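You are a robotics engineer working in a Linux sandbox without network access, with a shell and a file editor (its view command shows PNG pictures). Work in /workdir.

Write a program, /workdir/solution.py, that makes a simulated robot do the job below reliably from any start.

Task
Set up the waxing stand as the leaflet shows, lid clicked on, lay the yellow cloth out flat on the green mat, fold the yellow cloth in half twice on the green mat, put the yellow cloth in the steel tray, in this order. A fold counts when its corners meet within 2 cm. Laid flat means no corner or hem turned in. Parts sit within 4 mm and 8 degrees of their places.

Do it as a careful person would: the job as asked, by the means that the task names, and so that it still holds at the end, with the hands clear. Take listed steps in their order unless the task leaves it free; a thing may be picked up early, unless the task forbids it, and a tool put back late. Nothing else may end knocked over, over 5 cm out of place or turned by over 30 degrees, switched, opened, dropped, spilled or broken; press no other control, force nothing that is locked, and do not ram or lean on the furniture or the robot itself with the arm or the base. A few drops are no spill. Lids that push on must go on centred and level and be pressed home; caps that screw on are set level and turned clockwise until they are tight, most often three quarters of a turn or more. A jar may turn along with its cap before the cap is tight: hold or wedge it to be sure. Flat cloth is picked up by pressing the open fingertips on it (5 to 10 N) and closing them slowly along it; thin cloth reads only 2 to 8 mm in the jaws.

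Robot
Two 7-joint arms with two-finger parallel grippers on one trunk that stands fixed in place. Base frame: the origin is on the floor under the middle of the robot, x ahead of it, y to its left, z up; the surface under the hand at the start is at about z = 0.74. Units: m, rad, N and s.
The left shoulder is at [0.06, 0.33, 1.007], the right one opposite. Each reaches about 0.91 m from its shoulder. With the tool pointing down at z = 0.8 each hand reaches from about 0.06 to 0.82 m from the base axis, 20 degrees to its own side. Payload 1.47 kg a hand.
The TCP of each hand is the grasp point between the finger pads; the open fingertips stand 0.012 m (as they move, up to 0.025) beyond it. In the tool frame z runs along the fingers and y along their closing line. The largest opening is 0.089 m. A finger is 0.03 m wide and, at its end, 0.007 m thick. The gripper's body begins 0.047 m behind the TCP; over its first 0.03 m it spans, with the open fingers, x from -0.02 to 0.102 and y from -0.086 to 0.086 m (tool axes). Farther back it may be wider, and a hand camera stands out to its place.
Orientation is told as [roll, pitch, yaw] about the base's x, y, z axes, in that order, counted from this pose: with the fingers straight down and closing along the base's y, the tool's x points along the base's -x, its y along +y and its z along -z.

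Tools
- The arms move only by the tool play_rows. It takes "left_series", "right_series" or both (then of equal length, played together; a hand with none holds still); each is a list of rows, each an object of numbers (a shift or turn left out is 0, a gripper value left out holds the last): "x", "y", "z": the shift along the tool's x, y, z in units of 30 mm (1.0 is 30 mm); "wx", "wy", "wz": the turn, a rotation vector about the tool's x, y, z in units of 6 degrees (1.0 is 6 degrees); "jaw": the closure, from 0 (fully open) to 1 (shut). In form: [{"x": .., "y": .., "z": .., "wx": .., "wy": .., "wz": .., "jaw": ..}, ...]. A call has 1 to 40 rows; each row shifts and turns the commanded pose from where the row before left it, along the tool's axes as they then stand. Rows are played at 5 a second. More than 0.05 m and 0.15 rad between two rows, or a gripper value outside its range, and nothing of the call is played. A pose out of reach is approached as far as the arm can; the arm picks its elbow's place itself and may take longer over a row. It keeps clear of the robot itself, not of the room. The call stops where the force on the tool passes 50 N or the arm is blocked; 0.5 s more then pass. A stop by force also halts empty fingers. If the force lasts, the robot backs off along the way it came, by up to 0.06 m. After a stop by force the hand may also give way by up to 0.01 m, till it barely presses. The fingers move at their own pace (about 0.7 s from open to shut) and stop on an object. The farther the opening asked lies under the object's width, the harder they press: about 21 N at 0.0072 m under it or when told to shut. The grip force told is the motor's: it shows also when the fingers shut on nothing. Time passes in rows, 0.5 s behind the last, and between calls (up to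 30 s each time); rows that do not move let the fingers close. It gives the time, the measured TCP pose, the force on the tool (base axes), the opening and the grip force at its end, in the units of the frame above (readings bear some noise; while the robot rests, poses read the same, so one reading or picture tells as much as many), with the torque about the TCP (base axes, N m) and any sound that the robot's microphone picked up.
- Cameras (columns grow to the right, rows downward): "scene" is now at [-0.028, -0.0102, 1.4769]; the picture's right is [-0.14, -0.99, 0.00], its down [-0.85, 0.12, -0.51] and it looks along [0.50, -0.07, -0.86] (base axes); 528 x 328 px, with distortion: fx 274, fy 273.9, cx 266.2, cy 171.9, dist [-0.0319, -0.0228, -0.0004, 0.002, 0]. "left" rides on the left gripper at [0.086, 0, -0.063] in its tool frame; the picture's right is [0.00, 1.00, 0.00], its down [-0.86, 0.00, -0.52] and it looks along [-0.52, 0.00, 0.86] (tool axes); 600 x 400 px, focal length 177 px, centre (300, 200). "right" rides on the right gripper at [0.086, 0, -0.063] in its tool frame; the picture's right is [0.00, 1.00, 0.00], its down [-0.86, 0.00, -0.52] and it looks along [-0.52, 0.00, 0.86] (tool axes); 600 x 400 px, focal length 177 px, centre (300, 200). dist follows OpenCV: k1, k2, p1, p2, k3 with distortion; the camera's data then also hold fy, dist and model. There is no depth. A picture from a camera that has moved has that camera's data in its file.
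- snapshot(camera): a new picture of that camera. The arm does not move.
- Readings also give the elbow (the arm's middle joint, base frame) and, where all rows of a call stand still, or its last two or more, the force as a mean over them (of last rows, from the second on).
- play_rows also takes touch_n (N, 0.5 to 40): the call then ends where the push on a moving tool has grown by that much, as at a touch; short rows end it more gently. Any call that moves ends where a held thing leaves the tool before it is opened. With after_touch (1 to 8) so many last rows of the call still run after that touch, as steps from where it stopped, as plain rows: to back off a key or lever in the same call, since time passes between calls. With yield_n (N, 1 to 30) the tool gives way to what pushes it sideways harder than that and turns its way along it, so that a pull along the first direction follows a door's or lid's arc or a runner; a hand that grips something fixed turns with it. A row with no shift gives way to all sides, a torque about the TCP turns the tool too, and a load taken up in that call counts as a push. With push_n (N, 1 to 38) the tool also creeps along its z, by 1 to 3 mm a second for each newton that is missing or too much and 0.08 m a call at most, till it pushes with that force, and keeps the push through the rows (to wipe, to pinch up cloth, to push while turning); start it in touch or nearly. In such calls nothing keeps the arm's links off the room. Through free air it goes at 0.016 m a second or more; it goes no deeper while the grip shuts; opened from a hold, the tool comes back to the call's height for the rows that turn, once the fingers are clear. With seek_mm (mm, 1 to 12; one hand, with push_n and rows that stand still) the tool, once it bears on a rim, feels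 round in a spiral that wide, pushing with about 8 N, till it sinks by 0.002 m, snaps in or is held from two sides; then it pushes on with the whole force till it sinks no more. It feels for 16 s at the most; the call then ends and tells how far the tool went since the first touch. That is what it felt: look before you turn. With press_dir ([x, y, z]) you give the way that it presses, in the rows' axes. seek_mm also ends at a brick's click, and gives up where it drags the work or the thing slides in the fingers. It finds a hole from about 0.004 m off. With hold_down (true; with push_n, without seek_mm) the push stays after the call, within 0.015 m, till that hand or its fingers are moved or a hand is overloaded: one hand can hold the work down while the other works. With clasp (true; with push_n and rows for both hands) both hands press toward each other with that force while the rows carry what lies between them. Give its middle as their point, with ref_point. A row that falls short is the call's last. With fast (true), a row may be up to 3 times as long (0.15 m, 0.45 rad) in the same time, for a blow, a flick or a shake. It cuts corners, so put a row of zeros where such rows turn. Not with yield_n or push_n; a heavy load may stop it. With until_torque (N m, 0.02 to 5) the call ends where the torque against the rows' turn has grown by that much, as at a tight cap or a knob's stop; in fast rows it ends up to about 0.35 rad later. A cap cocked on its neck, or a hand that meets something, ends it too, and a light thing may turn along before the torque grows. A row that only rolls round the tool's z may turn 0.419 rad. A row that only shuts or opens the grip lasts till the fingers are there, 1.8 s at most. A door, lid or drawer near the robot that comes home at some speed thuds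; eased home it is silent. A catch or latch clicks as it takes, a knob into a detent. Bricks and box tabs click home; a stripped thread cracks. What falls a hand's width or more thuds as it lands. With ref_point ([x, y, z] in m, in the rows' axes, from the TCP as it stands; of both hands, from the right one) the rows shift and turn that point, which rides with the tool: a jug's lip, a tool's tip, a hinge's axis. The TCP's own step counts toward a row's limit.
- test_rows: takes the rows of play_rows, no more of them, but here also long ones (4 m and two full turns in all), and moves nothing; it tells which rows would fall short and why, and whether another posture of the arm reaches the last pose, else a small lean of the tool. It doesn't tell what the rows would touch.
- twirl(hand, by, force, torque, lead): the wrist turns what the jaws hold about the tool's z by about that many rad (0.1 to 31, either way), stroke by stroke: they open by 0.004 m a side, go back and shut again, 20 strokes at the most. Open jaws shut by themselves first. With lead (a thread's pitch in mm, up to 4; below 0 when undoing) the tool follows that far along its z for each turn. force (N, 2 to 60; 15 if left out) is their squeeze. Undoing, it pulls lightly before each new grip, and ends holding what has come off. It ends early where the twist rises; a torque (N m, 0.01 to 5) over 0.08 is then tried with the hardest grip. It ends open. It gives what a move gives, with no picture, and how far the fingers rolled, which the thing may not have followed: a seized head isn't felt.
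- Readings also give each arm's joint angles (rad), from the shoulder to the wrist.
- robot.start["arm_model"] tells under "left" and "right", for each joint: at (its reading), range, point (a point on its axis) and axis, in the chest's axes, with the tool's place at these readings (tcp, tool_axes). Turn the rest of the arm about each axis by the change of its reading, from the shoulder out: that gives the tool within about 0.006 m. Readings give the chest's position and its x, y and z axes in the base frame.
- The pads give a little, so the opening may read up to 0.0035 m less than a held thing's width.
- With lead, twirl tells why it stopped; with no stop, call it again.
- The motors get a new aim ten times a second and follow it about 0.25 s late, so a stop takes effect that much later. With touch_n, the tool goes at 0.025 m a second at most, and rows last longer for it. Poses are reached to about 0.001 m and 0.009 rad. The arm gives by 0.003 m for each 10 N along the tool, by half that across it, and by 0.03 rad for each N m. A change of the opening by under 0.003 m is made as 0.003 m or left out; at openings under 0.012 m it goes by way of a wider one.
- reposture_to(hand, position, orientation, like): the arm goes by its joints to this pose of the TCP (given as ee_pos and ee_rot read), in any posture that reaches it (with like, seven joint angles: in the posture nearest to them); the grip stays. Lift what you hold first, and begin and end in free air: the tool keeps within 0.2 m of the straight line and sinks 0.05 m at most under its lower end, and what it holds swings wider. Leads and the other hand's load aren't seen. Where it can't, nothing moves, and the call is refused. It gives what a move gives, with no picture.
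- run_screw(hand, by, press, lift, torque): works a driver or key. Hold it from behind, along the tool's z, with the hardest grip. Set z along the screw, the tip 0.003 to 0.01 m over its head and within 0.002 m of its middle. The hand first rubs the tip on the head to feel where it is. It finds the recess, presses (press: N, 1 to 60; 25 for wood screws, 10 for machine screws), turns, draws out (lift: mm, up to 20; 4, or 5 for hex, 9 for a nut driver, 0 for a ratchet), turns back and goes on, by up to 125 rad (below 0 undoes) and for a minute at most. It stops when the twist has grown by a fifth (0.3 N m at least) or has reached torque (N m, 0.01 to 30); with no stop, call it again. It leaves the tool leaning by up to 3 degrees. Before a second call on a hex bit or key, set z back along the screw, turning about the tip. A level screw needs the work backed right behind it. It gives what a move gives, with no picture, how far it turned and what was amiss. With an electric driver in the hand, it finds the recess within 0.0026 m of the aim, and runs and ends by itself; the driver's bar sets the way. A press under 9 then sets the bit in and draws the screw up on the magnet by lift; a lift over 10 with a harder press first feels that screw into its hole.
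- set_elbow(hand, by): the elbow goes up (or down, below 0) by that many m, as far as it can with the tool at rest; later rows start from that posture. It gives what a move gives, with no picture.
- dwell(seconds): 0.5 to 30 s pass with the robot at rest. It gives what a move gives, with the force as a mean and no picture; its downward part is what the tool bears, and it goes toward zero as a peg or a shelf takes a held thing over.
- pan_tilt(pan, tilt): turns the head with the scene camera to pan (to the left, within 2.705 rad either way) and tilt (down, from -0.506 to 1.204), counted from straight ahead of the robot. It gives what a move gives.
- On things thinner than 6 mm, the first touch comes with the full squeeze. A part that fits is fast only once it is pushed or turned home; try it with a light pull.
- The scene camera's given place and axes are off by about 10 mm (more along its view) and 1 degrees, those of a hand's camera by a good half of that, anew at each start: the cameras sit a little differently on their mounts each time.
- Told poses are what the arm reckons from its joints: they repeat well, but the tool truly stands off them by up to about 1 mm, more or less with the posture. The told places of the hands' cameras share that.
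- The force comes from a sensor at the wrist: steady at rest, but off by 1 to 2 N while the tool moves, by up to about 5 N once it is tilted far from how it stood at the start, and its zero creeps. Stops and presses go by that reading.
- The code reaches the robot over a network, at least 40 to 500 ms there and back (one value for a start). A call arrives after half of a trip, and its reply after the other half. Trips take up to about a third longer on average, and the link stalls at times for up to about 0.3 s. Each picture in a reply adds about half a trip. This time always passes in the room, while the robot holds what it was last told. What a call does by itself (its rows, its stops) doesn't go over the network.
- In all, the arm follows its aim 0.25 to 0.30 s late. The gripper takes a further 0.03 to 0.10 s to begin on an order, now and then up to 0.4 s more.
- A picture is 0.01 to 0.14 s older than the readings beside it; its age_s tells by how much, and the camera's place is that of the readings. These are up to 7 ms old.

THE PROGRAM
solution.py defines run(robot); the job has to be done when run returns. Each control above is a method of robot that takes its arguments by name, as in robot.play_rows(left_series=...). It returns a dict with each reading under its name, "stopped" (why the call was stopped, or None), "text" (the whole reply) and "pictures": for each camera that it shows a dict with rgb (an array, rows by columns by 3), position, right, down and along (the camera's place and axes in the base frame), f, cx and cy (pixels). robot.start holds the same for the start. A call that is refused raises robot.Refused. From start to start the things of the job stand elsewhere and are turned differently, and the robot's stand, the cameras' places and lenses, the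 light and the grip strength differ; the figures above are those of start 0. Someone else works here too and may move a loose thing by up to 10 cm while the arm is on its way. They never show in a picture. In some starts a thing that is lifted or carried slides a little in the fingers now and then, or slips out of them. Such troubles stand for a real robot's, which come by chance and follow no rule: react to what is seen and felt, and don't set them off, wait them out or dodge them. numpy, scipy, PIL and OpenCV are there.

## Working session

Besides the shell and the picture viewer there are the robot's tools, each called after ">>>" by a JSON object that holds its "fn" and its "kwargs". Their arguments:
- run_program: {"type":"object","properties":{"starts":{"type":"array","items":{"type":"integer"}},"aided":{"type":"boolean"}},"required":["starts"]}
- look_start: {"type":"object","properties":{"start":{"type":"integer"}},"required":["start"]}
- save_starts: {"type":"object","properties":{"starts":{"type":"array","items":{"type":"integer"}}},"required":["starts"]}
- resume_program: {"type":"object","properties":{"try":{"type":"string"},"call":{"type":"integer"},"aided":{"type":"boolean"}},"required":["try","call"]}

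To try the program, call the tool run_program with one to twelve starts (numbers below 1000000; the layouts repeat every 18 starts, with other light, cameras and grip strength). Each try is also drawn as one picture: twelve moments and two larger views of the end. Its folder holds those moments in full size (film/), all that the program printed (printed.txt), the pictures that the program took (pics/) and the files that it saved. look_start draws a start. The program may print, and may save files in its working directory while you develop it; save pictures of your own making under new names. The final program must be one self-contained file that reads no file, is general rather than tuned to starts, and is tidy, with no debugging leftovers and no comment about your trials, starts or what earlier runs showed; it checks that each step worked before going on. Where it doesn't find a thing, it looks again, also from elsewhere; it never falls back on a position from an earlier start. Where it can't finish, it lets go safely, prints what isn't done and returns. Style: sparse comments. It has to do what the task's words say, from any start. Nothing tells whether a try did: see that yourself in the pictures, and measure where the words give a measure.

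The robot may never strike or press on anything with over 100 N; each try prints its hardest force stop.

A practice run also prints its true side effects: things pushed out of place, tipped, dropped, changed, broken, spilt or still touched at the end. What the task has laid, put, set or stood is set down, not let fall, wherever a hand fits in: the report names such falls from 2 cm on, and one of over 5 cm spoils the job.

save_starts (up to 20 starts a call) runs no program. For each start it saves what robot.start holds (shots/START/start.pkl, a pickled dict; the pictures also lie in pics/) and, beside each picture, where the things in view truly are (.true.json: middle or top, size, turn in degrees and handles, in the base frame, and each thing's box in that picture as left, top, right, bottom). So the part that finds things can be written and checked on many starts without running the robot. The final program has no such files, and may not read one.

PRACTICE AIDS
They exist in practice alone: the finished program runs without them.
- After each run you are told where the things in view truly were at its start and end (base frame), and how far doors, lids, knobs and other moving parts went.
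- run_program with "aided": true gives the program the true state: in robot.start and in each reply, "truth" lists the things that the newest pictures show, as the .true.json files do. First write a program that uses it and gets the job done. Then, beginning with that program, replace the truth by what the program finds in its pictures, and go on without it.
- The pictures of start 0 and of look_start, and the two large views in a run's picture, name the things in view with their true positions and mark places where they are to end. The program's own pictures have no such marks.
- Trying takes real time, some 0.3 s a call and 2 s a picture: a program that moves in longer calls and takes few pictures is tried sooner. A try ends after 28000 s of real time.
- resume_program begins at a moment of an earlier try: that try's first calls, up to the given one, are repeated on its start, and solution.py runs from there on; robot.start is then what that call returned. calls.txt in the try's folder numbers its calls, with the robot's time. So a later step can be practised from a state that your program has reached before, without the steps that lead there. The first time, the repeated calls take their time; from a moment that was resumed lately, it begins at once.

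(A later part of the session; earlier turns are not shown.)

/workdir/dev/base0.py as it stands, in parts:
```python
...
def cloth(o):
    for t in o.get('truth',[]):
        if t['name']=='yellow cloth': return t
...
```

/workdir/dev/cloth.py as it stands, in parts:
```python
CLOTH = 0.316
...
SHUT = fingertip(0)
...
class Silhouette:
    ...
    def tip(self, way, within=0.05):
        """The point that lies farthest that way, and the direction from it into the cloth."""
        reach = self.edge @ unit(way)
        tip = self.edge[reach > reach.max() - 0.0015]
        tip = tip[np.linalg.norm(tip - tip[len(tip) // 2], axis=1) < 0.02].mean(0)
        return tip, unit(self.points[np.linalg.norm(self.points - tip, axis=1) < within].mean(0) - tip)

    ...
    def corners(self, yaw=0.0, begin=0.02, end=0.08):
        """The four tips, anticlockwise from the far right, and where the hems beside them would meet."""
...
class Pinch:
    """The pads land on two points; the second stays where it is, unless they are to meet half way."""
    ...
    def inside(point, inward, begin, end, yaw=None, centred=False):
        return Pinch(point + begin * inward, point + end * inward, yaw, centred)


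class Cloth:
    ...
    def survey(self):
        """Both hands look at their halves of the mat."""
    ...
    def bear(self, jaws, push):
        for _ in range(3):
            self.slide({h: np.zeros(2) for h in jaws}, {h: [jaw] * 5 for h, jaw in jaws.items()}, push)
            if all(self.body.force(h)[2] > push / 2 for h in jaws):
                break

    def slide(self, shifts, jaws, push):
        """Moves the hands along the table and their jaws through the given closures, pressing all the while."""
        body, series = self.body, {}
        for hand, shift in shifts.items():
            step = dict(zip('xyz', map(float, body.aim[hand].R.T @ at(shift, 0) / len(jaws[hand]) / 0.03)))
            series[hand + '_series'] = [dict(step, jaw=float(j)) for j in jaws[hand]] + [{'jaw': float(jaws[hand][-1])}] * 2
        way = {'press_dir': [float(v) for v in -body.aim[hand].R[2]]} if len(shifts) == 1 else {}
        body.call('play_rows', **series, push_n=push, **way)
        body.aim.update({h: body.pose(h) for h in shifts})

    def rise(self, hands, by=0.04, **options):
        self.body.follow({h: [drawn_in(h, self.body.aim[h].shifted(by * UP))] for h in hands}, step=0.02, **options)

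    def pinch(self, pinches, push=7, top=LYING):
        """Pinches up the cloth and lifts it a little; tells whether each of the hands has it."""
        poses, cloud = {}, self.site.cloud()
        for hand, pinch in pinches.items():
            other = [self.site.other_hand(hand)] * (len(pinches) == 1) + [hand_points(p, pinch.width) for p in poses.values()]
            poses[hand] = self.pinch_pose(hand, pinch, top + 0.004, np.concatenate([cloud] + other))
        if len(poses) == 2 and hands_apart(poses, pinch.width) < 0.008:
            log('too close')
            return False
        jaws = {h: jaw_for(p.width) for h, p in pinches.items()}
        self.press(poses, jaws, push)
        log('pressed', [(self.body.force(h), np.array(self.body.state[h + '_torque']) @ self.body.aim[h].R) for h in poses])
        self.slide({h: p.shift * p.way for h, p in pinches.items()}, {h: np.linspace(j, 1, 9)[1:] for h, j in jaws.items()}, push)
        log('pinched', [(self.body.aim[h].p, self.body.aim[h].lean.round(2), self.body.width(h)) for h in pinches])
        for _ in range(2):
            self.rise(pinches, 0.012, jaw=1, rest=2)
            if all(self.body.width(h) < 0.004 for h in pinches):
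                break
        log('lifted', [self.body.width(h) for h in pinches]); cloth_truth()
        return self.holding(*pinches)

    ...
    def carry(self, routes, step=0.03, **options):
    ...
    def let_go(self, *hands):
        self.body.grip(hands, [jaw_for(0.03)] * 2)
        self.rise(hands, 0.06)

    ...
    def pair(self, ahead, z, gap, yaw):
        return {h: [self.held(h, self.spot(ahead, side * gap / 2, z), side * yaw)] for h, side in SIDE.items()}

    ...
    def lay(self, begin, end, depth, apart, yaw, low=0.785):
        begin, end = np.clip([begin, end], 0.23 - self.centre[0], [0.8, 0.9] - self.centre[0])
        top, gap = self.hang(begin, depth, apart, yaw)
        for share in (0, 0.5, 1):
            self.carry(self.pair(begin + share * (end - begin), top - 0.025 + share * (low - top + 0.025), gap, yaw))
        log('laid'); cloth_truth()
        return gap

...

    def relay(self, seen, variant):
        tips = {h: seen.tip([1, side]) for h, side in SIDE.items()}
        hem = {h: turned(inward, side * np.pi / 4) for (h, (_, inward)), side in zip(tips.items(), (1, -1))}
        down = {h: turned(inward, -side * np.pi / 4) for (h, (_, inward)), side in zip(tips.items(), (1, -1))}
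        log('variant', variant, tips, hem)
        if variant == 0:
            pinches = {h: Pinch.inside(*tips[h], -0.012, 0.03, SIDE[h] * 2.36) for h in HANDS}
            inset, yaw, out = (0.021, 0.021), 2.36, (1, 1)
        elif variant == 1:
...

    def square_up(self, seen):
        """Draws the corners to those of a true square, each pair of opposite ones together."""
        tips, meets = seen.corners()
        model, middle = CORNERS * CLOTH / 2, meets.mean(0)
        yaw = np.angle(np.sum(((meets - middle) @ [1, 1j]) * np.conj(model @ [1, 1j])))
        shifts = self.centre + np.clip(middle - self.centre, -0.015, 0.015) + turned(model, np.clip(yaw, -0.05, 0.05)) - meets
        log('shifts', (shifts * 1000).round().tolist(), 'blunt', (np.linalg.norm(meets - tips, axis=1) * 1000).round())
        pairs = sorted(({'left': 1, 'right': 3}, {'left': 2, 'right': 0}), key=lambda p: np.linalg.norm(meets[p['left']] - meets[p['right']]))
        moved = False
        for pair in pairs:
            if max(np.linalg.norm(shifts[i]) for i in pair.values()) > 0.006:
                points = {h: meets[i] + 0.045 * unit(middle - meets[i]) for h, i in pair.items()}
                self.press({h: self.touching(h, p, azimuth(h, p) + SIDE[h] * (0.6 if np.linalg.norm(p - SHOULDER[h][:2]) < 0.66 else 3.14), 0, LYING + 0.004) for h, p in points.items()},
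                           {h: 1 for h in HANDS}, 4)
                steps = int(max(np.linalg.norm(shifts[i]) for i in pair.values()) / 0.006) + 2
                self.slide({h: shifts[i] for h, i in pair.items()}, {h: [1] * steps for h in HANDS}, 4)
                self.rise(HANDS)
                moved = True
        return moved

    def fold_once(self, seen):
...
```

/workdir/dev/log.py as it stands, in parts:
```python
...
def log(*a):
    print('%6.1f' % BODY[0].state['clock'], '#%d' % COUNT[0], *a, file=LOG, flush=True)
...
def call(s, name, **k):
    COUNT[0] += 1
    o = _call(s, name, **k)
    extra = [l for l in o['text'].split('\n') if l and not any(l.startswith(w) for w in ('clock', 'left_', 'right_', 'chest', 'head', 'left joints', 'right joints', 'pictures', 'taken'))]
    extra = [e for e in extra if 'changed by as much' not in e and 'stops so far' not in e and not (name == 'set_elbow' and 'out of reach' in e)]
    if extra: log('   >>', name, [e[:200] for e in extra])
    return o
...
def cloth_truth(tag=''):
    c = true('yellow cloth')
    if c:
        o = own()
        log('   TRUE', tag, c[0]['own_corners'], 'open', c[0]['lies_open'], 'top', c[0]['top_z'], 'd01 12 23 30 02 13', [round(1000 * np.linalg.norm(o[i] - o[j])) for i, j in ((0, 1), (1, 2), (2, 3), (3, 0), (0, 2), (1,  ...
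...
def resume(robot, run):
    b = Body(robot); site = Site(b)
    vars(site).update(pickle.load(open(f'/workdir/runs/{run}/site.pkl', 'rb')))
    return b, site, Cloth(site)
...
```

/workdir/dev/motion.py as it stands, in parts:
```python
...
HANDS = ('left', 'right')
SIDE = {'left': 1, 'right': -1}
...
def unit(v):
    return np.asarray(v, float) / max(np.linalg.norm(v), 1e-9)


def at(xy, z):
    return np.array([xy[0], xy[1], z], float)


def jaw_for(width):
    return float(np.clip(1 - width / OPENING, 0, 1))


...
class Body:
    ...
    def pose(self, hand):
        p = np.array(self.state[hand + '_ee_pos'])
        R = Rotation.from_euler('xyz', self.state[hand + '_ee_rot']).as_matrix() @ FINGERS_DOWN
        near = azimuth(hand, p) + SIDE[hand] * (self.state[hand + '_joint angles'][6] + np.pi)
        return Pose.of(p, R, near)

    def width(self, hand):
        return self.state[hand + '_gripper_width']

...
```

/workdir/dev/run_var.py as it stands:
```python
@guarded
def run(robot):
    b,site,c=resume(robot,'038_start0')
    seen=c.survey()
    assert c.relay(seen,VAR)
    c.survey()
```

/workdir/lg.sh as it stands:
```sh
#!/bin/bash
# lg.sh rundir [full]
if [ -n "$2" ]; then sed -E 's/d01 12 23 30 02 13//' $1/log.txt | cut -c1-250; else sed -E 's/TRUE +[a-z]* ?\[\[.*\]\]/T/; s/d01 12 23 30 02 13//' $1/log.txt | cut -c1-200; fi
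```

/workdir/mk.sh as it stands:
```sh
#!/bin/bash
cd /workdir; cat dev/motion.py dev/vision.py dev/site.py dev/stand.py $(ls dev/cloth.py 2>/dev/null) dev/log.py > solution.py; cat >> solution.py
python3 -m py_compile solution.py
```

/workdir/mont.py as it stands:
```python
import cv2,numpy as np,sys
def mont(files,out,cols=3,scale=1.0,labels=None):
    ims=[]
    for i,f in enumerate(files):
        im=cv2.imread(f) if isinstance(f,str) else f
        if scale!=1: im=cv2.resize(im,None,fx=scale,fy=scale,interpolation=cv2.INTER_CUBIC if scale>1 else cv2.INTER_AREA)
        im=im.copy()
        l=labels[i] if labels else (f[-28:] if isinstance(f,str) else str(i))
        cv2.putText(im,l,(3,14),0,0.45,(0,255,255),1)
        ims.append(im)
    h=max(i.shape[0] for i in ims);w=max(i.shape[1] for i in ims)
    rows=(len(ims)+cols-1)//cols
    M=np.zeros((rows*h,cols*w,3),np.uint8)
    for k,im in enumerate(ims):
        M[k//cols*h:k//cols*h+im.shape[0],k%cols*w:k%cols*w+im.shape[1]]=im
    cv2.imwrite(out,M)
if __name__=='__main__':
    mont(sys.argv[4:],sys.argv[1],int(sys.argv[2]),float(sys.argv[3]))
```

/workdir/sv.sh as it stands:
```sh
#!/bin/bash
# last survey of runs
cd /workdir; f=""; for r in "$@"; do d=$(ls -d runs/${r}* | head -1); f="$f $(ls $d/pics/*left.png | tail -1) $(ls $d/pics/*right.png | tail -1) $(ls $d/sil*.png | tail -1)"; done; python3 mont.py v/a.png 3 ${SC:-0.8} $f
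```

```bash
cd /workdir; ./lg.sh runs/044_start0 1; ./sv.sh 043 044
```

```text
 180.2 #3 survey 0.806 True
 180.2 #3    TRUE  [[0.229, 0.046, 0.763], [0.536, 0.052, 0.746], [0.507, -0.241, 0.745], [0.304, -0.17, 0.746]] open 0.79 top 0.774  [308, 294, 215, 229, 400, 321]
 180.2 #3 variant 1 {'left': (array([0.5351, 0.0514]), array([-0.7559, -0.6546])), 'right': (array([ 0.5051, -0.2417]), array([-0.6956,  0.7184]))} {'left': array([-0.0716, -0.9974]), 'right': array([0.0161, 0.9999])}
 187.3 #6 pressed [(array([-1.5,  1.7,  7.2]), array([ 0.0288, -0.0942, -0.0499])), (array([-2.4, -0.8,  6.8]), array([ 0.0831, -0.1145, -0.0004]))]
 190.0 #7 pinched [(array([0.4991, 0.0186, 0.7686]), array([ 0., -0.]), 0.0021), (array([ 0.4729, -0.2059,  0.7685]), array([ 0.01, -0.01]), 0.0013)]
 191.3 #8 lifted [0.0021, 0.0013]
 191.3 #8    TRUE  [[0.23, 0.049, 0.761], [0.507, 0.026, 0.744], [0.486, -0.224, 0.754], [0.306, -0.169, 0.746]] open 0.75 top 0.774  [278, 251, 188, 231, 374, 280]
 196.6 #11 hanging 0.238 room 0.025
 196.6 #11    TRUE  [[0.227, 0.093, 0.817], [0.293, 0.06, 1.06], [0.302, -0.202, 1.073], [0.22, -0.195, 0.81]] open 0.21 top 1.087  [254, 262, 276, 288, 398, 364]
 203.5 #15 laid
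 203.5 #15    TRUE  [[0.289, 0.1, 0.748], [0.574, 0.061, 0.757], [0.585, -0.199, 0.767], [0.288, -0.21, 0.75]] open 0.93 top 0.784  [288, 260, 298, 310, 421, 394]
 208.7 #18    TRUE down [[0.299, 0.097, 0.748], [0.579, 0.066, 0.744], [0.573, -0.202, 0.755], [0.301, -0.214, 0.75]] open 0.91 top 0.761  [282, 268, 272, 311, 406, 395]
 215.4 #23 survey 0.952 True
 215.4 #23    TRUE  [[0.299, 0.097, 0.748], [0.599, 0.087, 0.744], [0.59, -0.216, 0.744], [0.301, -0.214, 0.75]] open 0.93 top 0.761  [300, 303, 289, 311, 427, 424]
```

View /workdir/v/a.png

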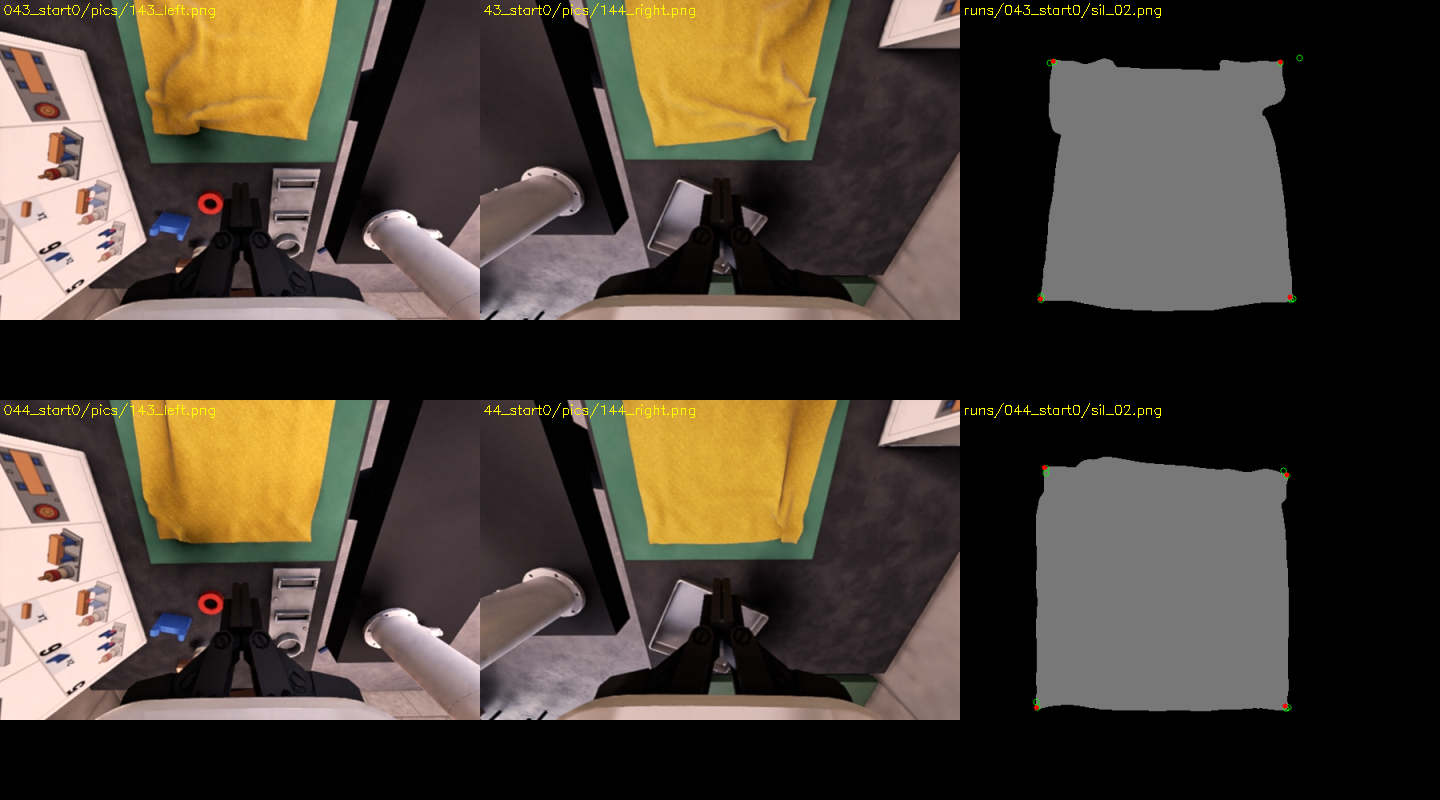

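```bash
cd /workdir; (echo VAR=0; cat dev/run_var.py) | ./mk.sh
```

```text
(no output)
```

>>> {"fn": "resume_program", "kwargs": {"try": "runs/042_start0", "call": 91, "aided": true}}

```text
start 0: the program ran to its end; ended at 215 s after 23 calls; force stops 0; side effects: none; picture: runs/045_start0/film.png
truly, at the start (base frame, m): wax pot middle [0.537, 0.386, 0.769], turned -16.0 degrees; felt dauber middle [0.383, 0.382, 0.777], turned -5.0 degrees; billet rest middle [0.43, 0.245, 0.767], turned 23.0 degrees; billet rest middle [0.6, 0.287, 0.767], turned -104.0 degrees; sample billet middle [0.55, 0.465, 0.752], turned 175.0 degrees; pot lid middle [0.51, 0.237, 0.748], turned -161.0 degrees; yellow cloth middle [0.429, -0.445, 0.763], its own corners [[0.423, -0.402, 0.745], [0.339, -0.497, 0.774], [0.42, -0.467, 0.774], [0.565, -0.412, 0.741]], 28% lying open; green mat top [0.435, -0.055, 0.743], turned -90.0 degrees; wax tray top [0.403, -0.431, 0.744], turned -117.0 degrees; steel tray middle [0.403, -0.431, 0.752], turned -117.0 degrees; leaflet middle [0.789, 0.153, 0.873], turned -90.0 degrees
truly, at the end (base frame, m): wax pot middle [0.537, 0.386, 0.769], turned -16.0 degrees; felt dauber middle [0.383, 0.382, 0.777], turned -5.0 degrees; billet rest middle [0.43, 0.245, 0.767], turned 23.0 degrees; billet rest middle [0.6, 0.287, 0.767], turned -104.0 degrees; sample billet middle [0.55, 0.465, 0.752], turned 175.0 degrees; pot lid middle [0.51, 0.237, 0.748], turned -161.0 degrees; yellow cloth middle [0.457, -0.062, 0.744], its own corners [[0.303, 0.094, 0.749], [0.58, 0.065, 0.756], [0.599, -0.21, 0.754], [0.304, -0.218, 0.751]], 96% lying open; green mat top [0.435, -0.055, 0.743], turned -90.0 degrees; wax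 tray top [0.403, -0.431, 0.744], turned -117.0 degrees; steel tray middle [0.403, -0.431, 0.752], turned -117.0 degrees; leaflet middle [0.789, 0.153, 0.873], turned -90.0 degrees
```

```bash
cd /workdir; ./lg.sh runs/045_start0 1 | tail -n +4; (echo VAR=3; cat dev/run_var.py) | ./mk.sh
```

```text
 187.3 #6 pressed [(array([-2.2,  2. ,  6.5]), array([-0.1923, -0.1143,  0.0597])), (array([-0.9, -1. ,  6.3]), array([ 0.2321, -0.0815, -0.0295]))]
 190.0 #7 pinched [(array([0.5148, 0.0323, 0.7687]), array([0., 0.]), 0.0017), (array([ 0.4877, -0.2216,  0.7687]), array([ 0.01, -0.01]), 0.0013)]
 191.3 #8 lifted [0.0017, 0.0013]
 191.3 #8    TRUE  [[0.229, 0.046, 0.763], [0.513, 0.032, 0.757], [0.486, -0.22, 0.752], [0.305, -0.17, 0.745]] open 0.77 top 0.774  [284, 253, 188, 230, 370, 290]
 196.7 #11 hanging 0.27 room 0.054
 196.7 #11    TRUE  [[0.264, 0.098, 0.796], [0.288, 0.072, 1.08], [0.285, -0.2, 1.074], [0.24, -0.206, 0.792]] open 0.17 top 1.09  [286, 272, 286, 305, 408, 403]
 202.9 #15 laid
 202.9 #15    TRUE  [[0.29, 0.094, 0.747], [0.585, 0.07, 0.777], [0.583, -0.198, 0.773], [0.291, -0.218, 0.751]] open 0.96 top 0.787  [297, 268, 294, 312, 414, 412]
 208.1 #18    TRUE down [[0.303, 0.094, 0.748], [0.585, 0.07, 0.75], [0.584, -0.198, 0.745], [0.304, -0.218, 0.751]] open 0.96 top 0.76  [283, 268, 281, 312, 405, 402]
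 214.5 #23 survey 0.978 True
 214.5 #23    TRUE  [[0.303, 0.094, 0.749], [0.58, 0.065, 0.756], [0.599, -0.21, 0.754], [0.304, -0.218, 0.751]] open 0.96 top 0.756  [279, 276, 295, 312, 424, 395]
```

>>> {"fn": "resume_program", "kwargs": {"try": "runs/042_start0", "call": 91, "aided": true}}

```text
start 0: the program ran to its end; ended at 195 s after 8 calls; force stops 0; side effects: wax cloth is still touched; picture: runs/046_start0/film.png
truly, at the start (base frame, m): wax pot middle [0.537, 0.386, 0.769], turned -16.0 degrees; felt dauber middle [0.383, 0.382, 0.777], turned -5.0 degrees; billet rest middle [0.43, 0.245, 0.767], turned 23.0 degrees; billet rest middle [0.6, 0.287, 0.767], turned -104.0 degrees; sample billet middle [0.55, 0.465, 0.752], turned 175.0 degrees; pot lid middle [0.51, 0.237, 0.748], turned -161.0 degrees; yellow cloth middle [0.429, -0.445, 0.763], its own corners [[0.423, -0.402, 0.745], [0.339, -0.497, 0.774], [0.42, -0.467, 0.774], [0.565, -0.412, 0.741]], 28% lying open; green mat top [0.435, -0.055, 0.743], turned -90.0 degrees; wax tray top [0.403, -0.431, 0.744], turned -117.0 degrees; steel tray middle [0.403, -0.431, 0.752], turned -117.0 degrees; leaflet middle [0.789, 0.153, 0.873], turned -90.0 degrees
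truly, at the end (base frame, m): wax pot middle [0.537, 0.386, 0.769], turned -16.0 degrees; felt dauber middle [0.383, 0.382, 0.777], turned -5.0 degrees; billet rest middle [0.43, 0.245, 0.767], turned 23.0 degrees; billet rest middle [0.6, 0.287, 0.767], turned -104.0 degrees; sample billet middle [0.55, 0.465, 0.752], turned 175.0 degrees; pot lid middle [0.51, 0.237, 0.748], turned -161.0 degrees; yellow cloth middle [0.37, -0.087, 0.748], its own corners [[0.229, 0.046, 0.763], [0.515, 0.048, 0.752], [0.484, -0.238, 0.751], [0.305, -0.17, 0.746]], 74% lying open; green mat top [0.435, -0.055, 0.743], turned -90.0 degrees; wax tray top [0.403, -0.431, 0.744], turned -117.0 degrees; steel tray middle [0.403, -0.431, 0.752], turned -117.0 degrees; leaflet middle [0.789, 0.153, 0.873], turned -90.0 degrees
```

```bash
cd /workdir; ./lg.sh runs/046_start0 1| tail -n +4; ./sv.sh 045 046
```

```text
 190.8 #6 pressed [(array([-0.8,  1.4,  7.2]), array([-0.1952, -0.0667,  0.029 ])), (array([-2.1, -1.4,  8. ]), array([-0.2201, -0.0165, -0.0311]))]
 193.4 #7 pinched [(array([0.5063, 0.0176, 0.7686]), array([ 0.  , -0.01]), 0.0032), (array([ 0.4793, -0.2064,  0.7685]), array([ 0.01, -0.  ]), 0.0021)]
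 195.2 #8 lifted [0.0021, 0.0021]
 195.2 #8    TRUE  [[0.229, 0.046, 0.763], [0.515, 0.048, 0.752], [0.484, -0.239, 0.751], [0.305, -0.17, 0.746]] open 0.74 top 0.774  [286, 289, 192, 230, 383, 303]
 195.2 #8 CRASH Traceback (most recent call last):
  File "solution.py", line 1422, in run
    try: f(robot)
         ~^^^^^^^
  File "solution.py", line 1431, in run
    assert c.relay(seen,VAR)
           ~~~~~~~^^^^^^^^^^
  File "solution.py", line 1314, in relay
    gap = self.lay(-0.16, end, CLOTH, CLOTH - 2 * inset[1] - 0.004, yaw, low=0.795)
  File "solution.py", line 1272, in lay
    top, gap = self.hang(begin, depth, apart, yaw)
               ~~~~~~~~~^^^^^^^^^^^^^^^^^^^^^^^^^^
  File "solution.py", line 1262, in hang
    raise Slipped('the hands are in the way of each other')
<run_path>.Slipped: the hands are in the way of each other
```

View /workdir/v/a.png

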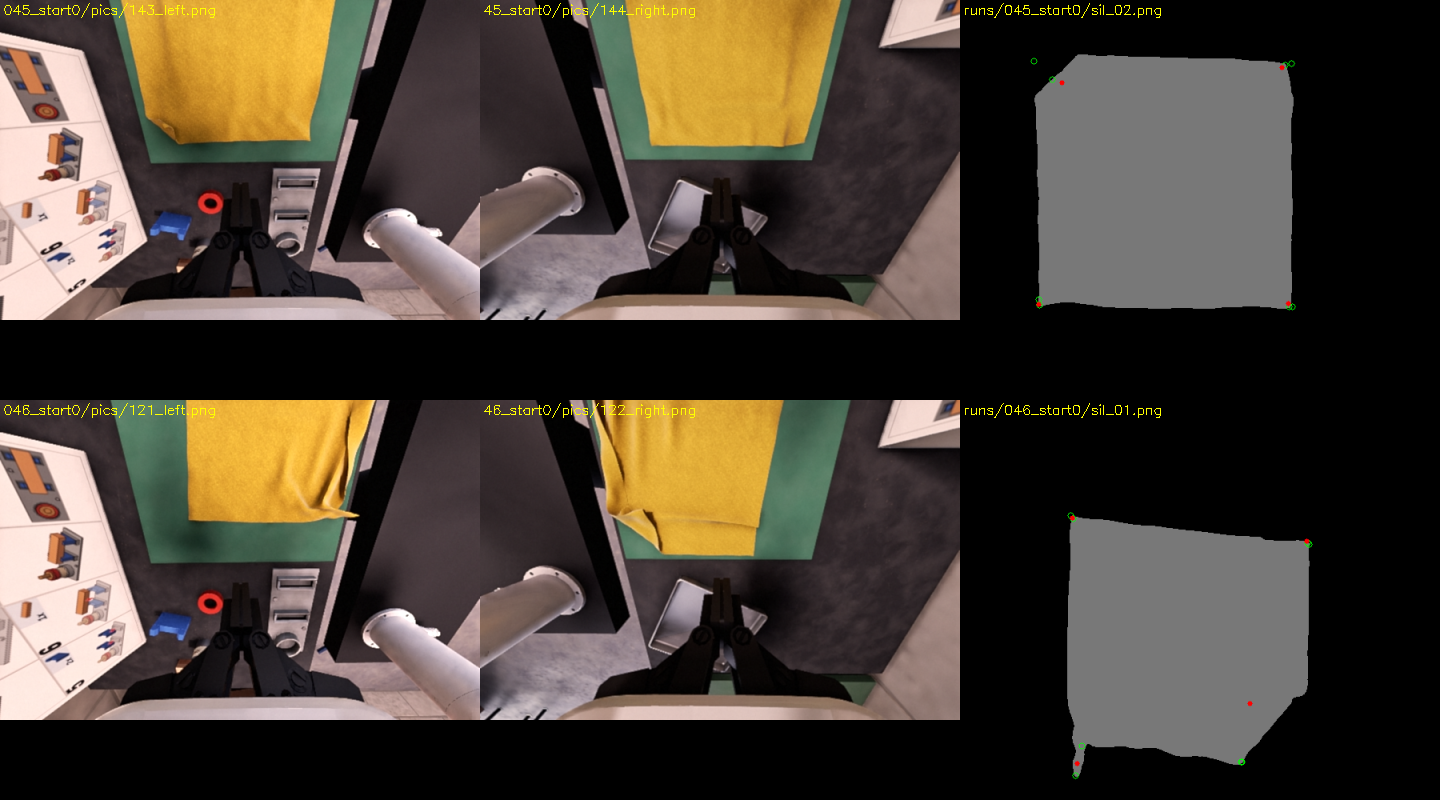

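```bash
cd /workdir; python3 - <<'E'
s=open('dev/cloth.py').read()
a=s.index("    def relay(");b=s.index("    def square_up(")
s=s[:a]+'''    def spread(self, seen):
        """Lifts the cloth by its far corners, lays it down again and smooths out the pinches."""
        outer, inner, yaw = 0.012, 0.048, 0.75 * np.pi
        if not self.pinch({h: Pinch.inside(*seen.tip([1, side]), outer, inner, side * yaw) for h, side in SIDE.items()}):
            self.let_go(*HANDS)
            return False
        end = CLOTH / 2 - inner / np.sqrt(2)
        gap = self.lay(-0.19, end - 0.025, CLOTH, 2 * end, yaw, low=0.8)
        self.carry(self.pair(end - 0.012, 0.79, gap, yaw))
        self.carry(self.pair(end - 0.024, 0.772, gap, yaw), step=0.006)
        self.bear({h: 1 for h in HANDS}, 4); cloth_truth('down')
        jaws = np.linspace(jaw_for(0.012), jaw_for(inner - outer), 8)
        self.slide({h: unit([1, side]) * (inner - outer) / 2 for h, side in SIDE.items()}, {h: jaws for h in HANDS}, 4)
        cloth_truth('opened')
        self.slide({h: np.array([0.024, side * 0.003]) for h, side in SIDE.items()}, {h: jaws[[-1] * 6] for h in HANDS}, 4)
        self.rise(HANDS)
        return True

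'''+s[b:]
open('dev/cloth.py','w').write(s)
E
./mk.sh <<'E'
@guarded
def run(robot):
    b,site,c=resume(robot,'038_start0')
    seen=c.survey()
    assert c.spread(seen)
    seen=c.survey();log(seen.corners())
    assert c.fold_once(seen)
    seen=c.survey()
E
```

```text
(no output)
```

>>> {"fn": "resume_program", "kwargs": {"try": "runs/042_start0", "call": 91, "aided": true}}

```text
start 0: the program ran to its end; ended at 194 s after 10 calls; force stops 0; side effects: none; picture: runs/047_start0/film.png
truly, at the start (base frame, m): wax pot middle [0.537, 0.386, 0.769], turned -16.0 degrees; felt dauber middle [0.383, 0.382, 0.777], turned -5.0 degrees; billet rest middle [0.43, 0.245, 0.767], turned 23.0 degrees; billet rest middle [0.6, 0.287, 0.767], turned -104.0 degrees; sample billet middle [0.55, 0.465, 0.752], turned 175.0 degrees; pot lid middle [0.51, 0.237, 0.748], turned -161.0 degrees; yellow cloth middle [0.429, -0.445, 0.763], its own corners [[0.423, -0.402, 0.745], [0.339, -0.497, 0.774], [0.42, -0.467, 0.774], [0.565, -0.412, 0.741]], 28% lying open; green mat top [0.435, -0.055, 0.743], turned -90.0 degrees; wax tray top [0.403, -0.431, 0.744], turned -117.0 degrees; steel tray middle [0.403, -0.431, 0.752], turned -117.0 degrees; leaflet middle [0.789, 0.153, 0.873], turned -90.0 degrees
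truly, at the end (base frame, m): wax pot middle [0.537, 0.386, 0.769], turned -16.0 degrees; felt dauber middle [0.383, 0.382, 0.777], turned -5.0 degrees; billet rest middle [0.43, 0.245, 0.767], turned 23.0 degrees; billet rest middle [0.6, 0.287, 0.767], turned -104.0 degrees; sample billet middle [0.55, 0.465, 0.752], turned 175.0 degrees; pot lid middle [0.51, 0.237, 0.748], turned -161.0 degrees; yellow cloth middle [0.372, -0.086, 0.747], its own corners [[0.229, 0.046, 0.763], [0.522, 0.03, 0.744], [0.497, -0.231, 0.745], [0.306, -0.169, 0.746]], 76% lying open; green mat top [0.435, -0.055, 0.743], turned -90.0 degrees; wax tray top [0.403, -0.431, 0.744], turned -117.0 degrees; steel tray middle [0.403, -0.431, 0.752], turned -117.0 degrees; leaflet middle [0.789, 0.153, 0.873], turned -90.0 degrees
```

```bash
cd /workdir; ./lg.sh runs/047_start0 1| tail -n +3; d=runs/047_start0; python3 mont.py v/a.png 3 0.8 $(ls $d/pics/*[tf].png | tail -4 | head -2) $d/sil_02.png $(ls $d/pics/*[tf].png | tail -2) $d/sil_03.png
```

```text
 187.3 #6 pressed [(array([-2.4,  2. ,  6. ]), array([-0.0295, -0.1185, -0.02  ])), (array([-2.5, -0.9,  6.9]), array([ 0.1396, -0.1153, -0.0106]))]
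 190.0 #7 pinched [(array([0.5032, 0.0211, 0.7687]), array([ 0., -0.]), 0.0021), (array([ 0.476 , -0.2094,  0.7684]), array([ 0.01, -0.01]), 0.0)]
 191.3 #8 lifted [0.0021, 0.0]
 191.3 #8    TRUE  [[0.229, 0.046, 0.763], [0.516, 0.03, 0.744], [0.497, -0.231, 0.745], [0.306, -0.169, 0.746]] open 0.76 top 0.774  [288, 262, 201, 229, 386, 289]
 194.1 #10 CRASH Traceback (most recent call last):
  File "solution.py", line 1409, in run
    try: f(robot)
         ~^^^^^^^
  File "solution.py", line 1417, in run
    assert c.spread(seen)
           ~~~~~~~~^^^^^^
AssertionError
[ WARN:0@0.029] global loadsave.cpp:275 findDecoder imread_('runs/047_start0/sil_02.png'): can't open/read file: check file path/integrity
Traceback (most recent call last):
  File "/workdir/mont.py", line 18, in <module>
    mont(sys.argv[4:],sys.argv[1],int(sys.argv[2]),float(sys.argv[3]))
    ~~~~^^^^^^^^^^^^^^^^^^^^^^^^^^^^^^^^^^^^^^^^^^^^^^^^^^^^^^^^^^^^^^
  File "/workdir/mont.py", line 6, in mont
    if scale!=1: im=cv2.resize(im,None,fx=scale,fy=scale,interpolation=cv2.INTER_CUBIC if scale>1 else cv2.INTER_AREA)
                    ~~~~~~~~~~^^^^^^^^^^^^^^^^^^^^^^^^^^^^^^^^^^^^^^^^^^^^^^^^^^^^^^^^^^^^^^^^^^^^^^^^^^^^^^^^^^^^^^^^
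cv2.error: OpenCV(4.12.0) /io/opencv/modules/imgproc/src/resize.cpp:4208: error: (-215:Assertion failed) !ssize.empty() in function 'resize'
```

View /workdir/v/a.png

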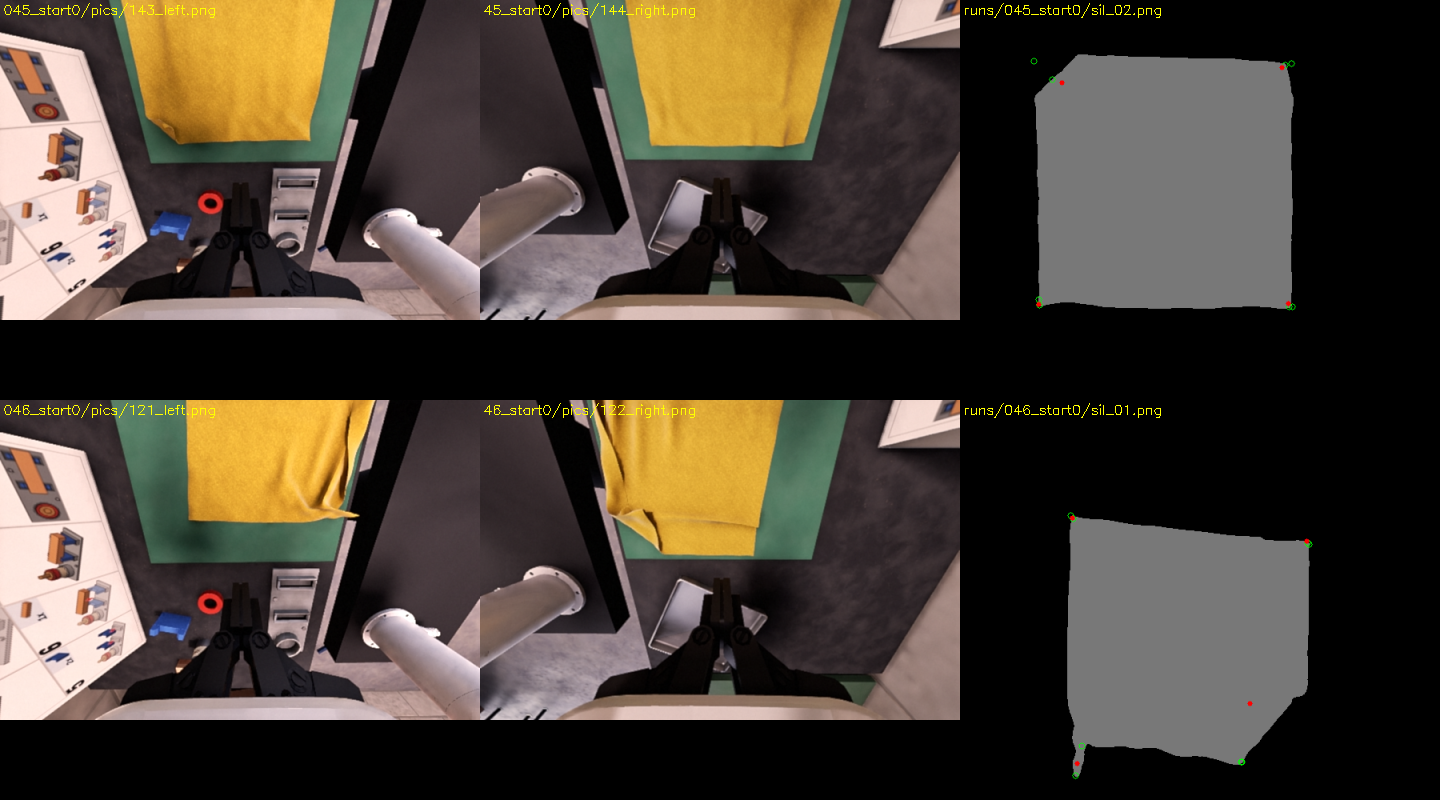

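```bash
cd /workdir; python3 - <<'E'
s=open('dev/cloth.py').read()
a=s.index("    def slide(");b=s.index("    def rise(")
s=s[:a]+'''    def slide(self, shifts, jaws, push, tilts=None):
        """Moves the hands along the table and their jaws through the given closures, pressing all the while."""
        body, series = self.body, {}
        for hand, shift in shifts.items():
            tilt, count = tilts[hand] if tilts else 0.0, len(jaws[hand])
            step = (body.aim[hand].R.T @ at(shift, 0) + [0, SHUT * tilt, 0]) / count / 0.03
            step = dict(zip('xyz', map(float, step)), wx=float(np.degrees(tilt) / 6 / count))
            series[hand + '_series'] = [dict(step, jaw=float(j)) for j in jaws[hand]] + [{'jaw': float(jaws[hand][-1])}] * 2
        way = {'press_dir': [float(v) for v in -body.aim[hand].R[2]]} if len(shifts) == 1 else {}
        body.call('play_rows', **series, push_n=push, **way)
        body.aim.update({h: body.pose(h) for h in shifts})

    def imbalance(self, hand):
        """Where the load lies between the pads, from -1 to 1 along the tool's y."""
        body, R = self.body, self.body.aim[hand].R
        force, torque = body.force(hand) @ R, np.array(body.state[hand + '_torque']) @ R
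        return float(np.clip((torque[0] + SHUT * force[1]) / min(force[2], -1) / (body.width(hand) / 2 + 0.0035), -1, 1))

    def level_pads(self, jaws, push):
        """Rocks the hands till both pads bear: one that only hovers doesn't take the cloth along."""
        for gain in (0.03, 0.025, 0.02, 0.02, 0.015):
            off = {h: self.imbalance(h) for h in jaws}
            log('  imbalance', np.array(list(off.values())).round(2), [self.body.force(h)[2] for h in jaws])
            if max(map(abs, off.values())) < 0.25:
                break
            self.slide({h: np.zeros(2) for h in jaws}, {h: [j] * 2 for h, j in jaws.items()}, push,
                       {h: -gain * o * abs(o) ** 0.5 for h, o in off.items()})

'''+s[b:]
s=s.replace("""        log('pressed', [(self.body.force(h), np.array(self.body.state[h + '_torque']) @ self.body.aim[h].R) for h in poses])
""","""        self.level_pads(jaws, push)
""")
s=s.replace("outer, inner, yaw = 0.012, 0.048,","outer, inner, yaw = 0.014, 0.052,")
open('dev/cloth.py','w').write(s)
E
cat > dev/run_x.py <<'E'
@guarded
def run(robot):
    b,site,c=resume(robot,'038_start0')
    seen=c.survey()
    assert c.spread(seen)
    seen=c.survey();log(seen.corners())
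    assert c.fold_once(seen)
    seen=c.survey()
E
./mk.sh < dev/run_x.py
cat > sv.sh <<'E'
#!/bin/bash
# sv.sh run n : the last n surveys of a run
cd /workdir; rm -f v/a.png; d=$(ls -d runs/$1* | head -1); n=${2:-1}; f=""
for i in $(seq $n -1 1); do f="$f $(ls $d/pics/*left.png | tail -$i | head -1) $(ls $d/pics/*right.png | tail -$i | head -1) $(ls $d/sil*.png | tail -$i | head -1)"; done; python3 mont.py v/a.png 3 ${SC:-0.8} $f
E
```

```text
(no output)
```

>>> {"fn": "resume_program", "kwargs": {"try": "runs/042_start0", "call": 91, "aided": true}}

```text
start 0: the program ran to its end; ended at 262 s after 46 calls; force stops 0; side effects: none; picture: runs/048_start0/film.png
truly, at the start (base frame, m): wax pot middle [0.537, 0.386, 0.769], turned -16.0 degrees; felt dauber middle [0.383, 0.382, 0.777], turned -5.0 degrees; billet rest middle [0.43, 0.245, 0.767], turned 23.0 degrees; billet rest middle [0.6, 0.287, 0.767], turned -104.0 degrees; sample billet middle [0.55, 0.465, 0.752], turned 175.0 degrees; pot lid middle [0.51, 0.237, 0.748], turned -161.0 degrees; yellow cloth middle [0.429, -0.445, 0.763], its own corners [[0.423, -0.402, 0.745], [0.339, -0.497, 0.774], [0.42, -0.467, 0.774], [0.565, -0.412, 0.741]], 28% lying open; green mat top [0.435, -0.055, 0.743], turned -90.0 degrees; wax tray top [0.403, -0.431, 0.744], turned -117.0 degrees; steel tray middle [0.403, -0.431, 0.752], turned -117.0 degrees; leaflet middle [0.789, 0.153, 0.873], turned -90.0 degrees
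truly, at the end (base frame, m): wax pot middle [0.537, 0.386, 0.769], turned -16.0 degrees; felt dauber middle [0.383, 0.382, 0.777], turned -5.0 degrees; billet rest middle [0.43, 0.245, 0.767], turned 23.0 degrees; billet rest middle [0.6, 0.287, 0.767], turned -104.0 degrees; sample billet middle [0.55, 0.465, 0.752], turned 175.0 degrees; pot lid middle [0.51, 0.237, 0.748], turned -161.0 degrees; yellow cloth middle [0.477, -0.063, 0.746], its own corners [[0.403, 0.093, 0.757], [0.409, 0.083, 0.747], [0.408, -0.225, 0.744], [0.405, -0.217, 0.752]], 49% lying open; green mat top [0.435, -0.055, 0.743], turned -90.0 degrees; wax tray top [0.403, -0.431, 0.744], turned -117.0 degrees; steel tray middle [0.403, -0.431, 0.752], turned -117.0 degrees; leaflet middle [0.789, 0.153, 0.873], turned -90.0 degrees
```

```bash
cd /workdir; ./lg.sh runs/048_start0 1| tail -n +3; ./sv.sh 048 2
```

```text
 187.3 #6   imbalance [-0.05 -0.58] [np.float64(5.9), np.float64(6.8)]
 188.8 #7   imbalance [-0.06  0.36] [np.float64(7.1), np.float64(6.1)]
 190.2 #8   imbalance [ 0.   -0.33] [np.float64(7.1), np.float64(8.2)]
 191.7 #9   imbalance [-0.15 -0.04] [np.float64(7.1), np.float64(7.6)]
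 194.3 #10 pinched [(array([0.4994, 0.0185, 0.7685]), array([ 0.01, -0.  ]), 0.0021), (array([ 0.4729, -0.2062,  0.7685]), array([0.  , 0.01]), 0.0013)]
 195.6 #11 lifted [0.0021, 0.0013]
 195.6 #11    TRUE  [[0.23, 0.049, 0.759], [0.509, 0.027, 0.744], [0.486, -0.221, 0.747], [0.305, -0.169, 0.746]] open 0.75 top 0.774  [280, 249, 188, 231, 372, 283]
 201.1 #14 hanging 0.242 room 0.024
 201.1 #14    TRUE  [[0.196, 0.09, 0.818], [0.264, 0.063, 1.057], [0.274, -0.198, 1.07], [0.207, -0.197, 0.807]] open 0.19 top 1.086  [250, 262, 271, 287, 391, 365]
 207.6 #18 laid
 207.6 #18    TRUE  [[0.265, 0.098, 0.748], [0.551, 0.064, 0.758], [0.563, -0.197, 0.77], [0.266, -0.212, 0.75]] open 0.93 top 0.79  [288, 262, 298, 310, 420, 397]
 211.9 #21    TRUE down [[0.274, 0.097, 0.748], [0.558, 0.07, 0.744], [0.555, -0.203, 0.753], [0.277, -0.214, 0.75]] open 0.92 top 0.759  [285, 273, 278, 311, 411, 400]
 214.6 #22    TRUE opened [[0.274, 0.097, 0.748], [0.571, 0.083, 0.744], [0.57, -0.221, 0.743], [0.277, -0.214, 0.75]] open 0.95 top 0.76  [297, 304, 293, 311, 434, 418]
 220.6 #27 survey 0.99 True
 220.6 #27    TRUE  [[0.284, 0.093, 0.749], [0.589, 0.083, 0.744], [0.591, -0.224, 0.744], [0.286, -0.215, 0.751]] open 0.98 top 0.757  [305, 307, 305, 308, 441, 425]
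 220.6 #27 (array([[ 0.589 , -0.2236],
       [ 0.5875,  0.082 ],
       [ 0.2834,  0.0929],
       [ 0.2824, -0.216 ]]), array([[ 0.5936, -0.2236],
       [ 0.5868,  0.0848],
       [ 0.2901,  0.0931],
       [ 0.282 , -0.2178]]))
 227.3 #30   imbalance [ 0.23 -0.69] [np.float64(5.5), np.float64(6.7)]
 228.8 #31   imbalance [ 0.2 -0.3] [np.float64(5.4), np.float64(6.4)]
 230.3 #32   imbalance [-0.03  0.26] [np.float64(5.6), np.float64(6.2)]
 231.8 #33   imbalance [-0.04  0.28] [np.float64(5.4), np.float64(6.1)]
 233.3 #34   imbalance [0.59 0.28] [np.float64(5.7), np.float64(6.2)]
 244.2 #36 pinched [(array([0.4423, 0.0747, 0.7689]), array([-0., -0.]), 0.0048), (array([ 0.4422, -0.206 ,  0.769 ]), array([-0.,  0.]), 0.0048)]
 245.4 #37 lifted [0.0021, 0.0021]
 245.4 #37    TRUE  [[0.302, 0.095, 0.749], [0.579, 0.087, 0.747], [0.582, -0.223, 0.745], [0.305, -0.218, 0.751]] open 0.9 top 0.766  [277, 310, 277, 313, 424, 410]
 250.9 #39    TRUE hang [[0.337, 0.094, 0.769], [0.357, 0.086, 0.776], [0.361, -0.221, 0.769], [0.33, -0.211, 0.772]] open 0.1 top 0.926  [23, 307, 33, 305, 316, 298]
 261.3 #46 survey 0.514 True
 261.3 #46    TRUE  [[0.403, 0.093, 0.757], [0.409, 0.083, 0.747], [0.408, -0.225, 0.744], [0.405, -0.217, 0.752]] open 0.49 top 0.761  [15, 308, 12, 310, 318, 300]
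```

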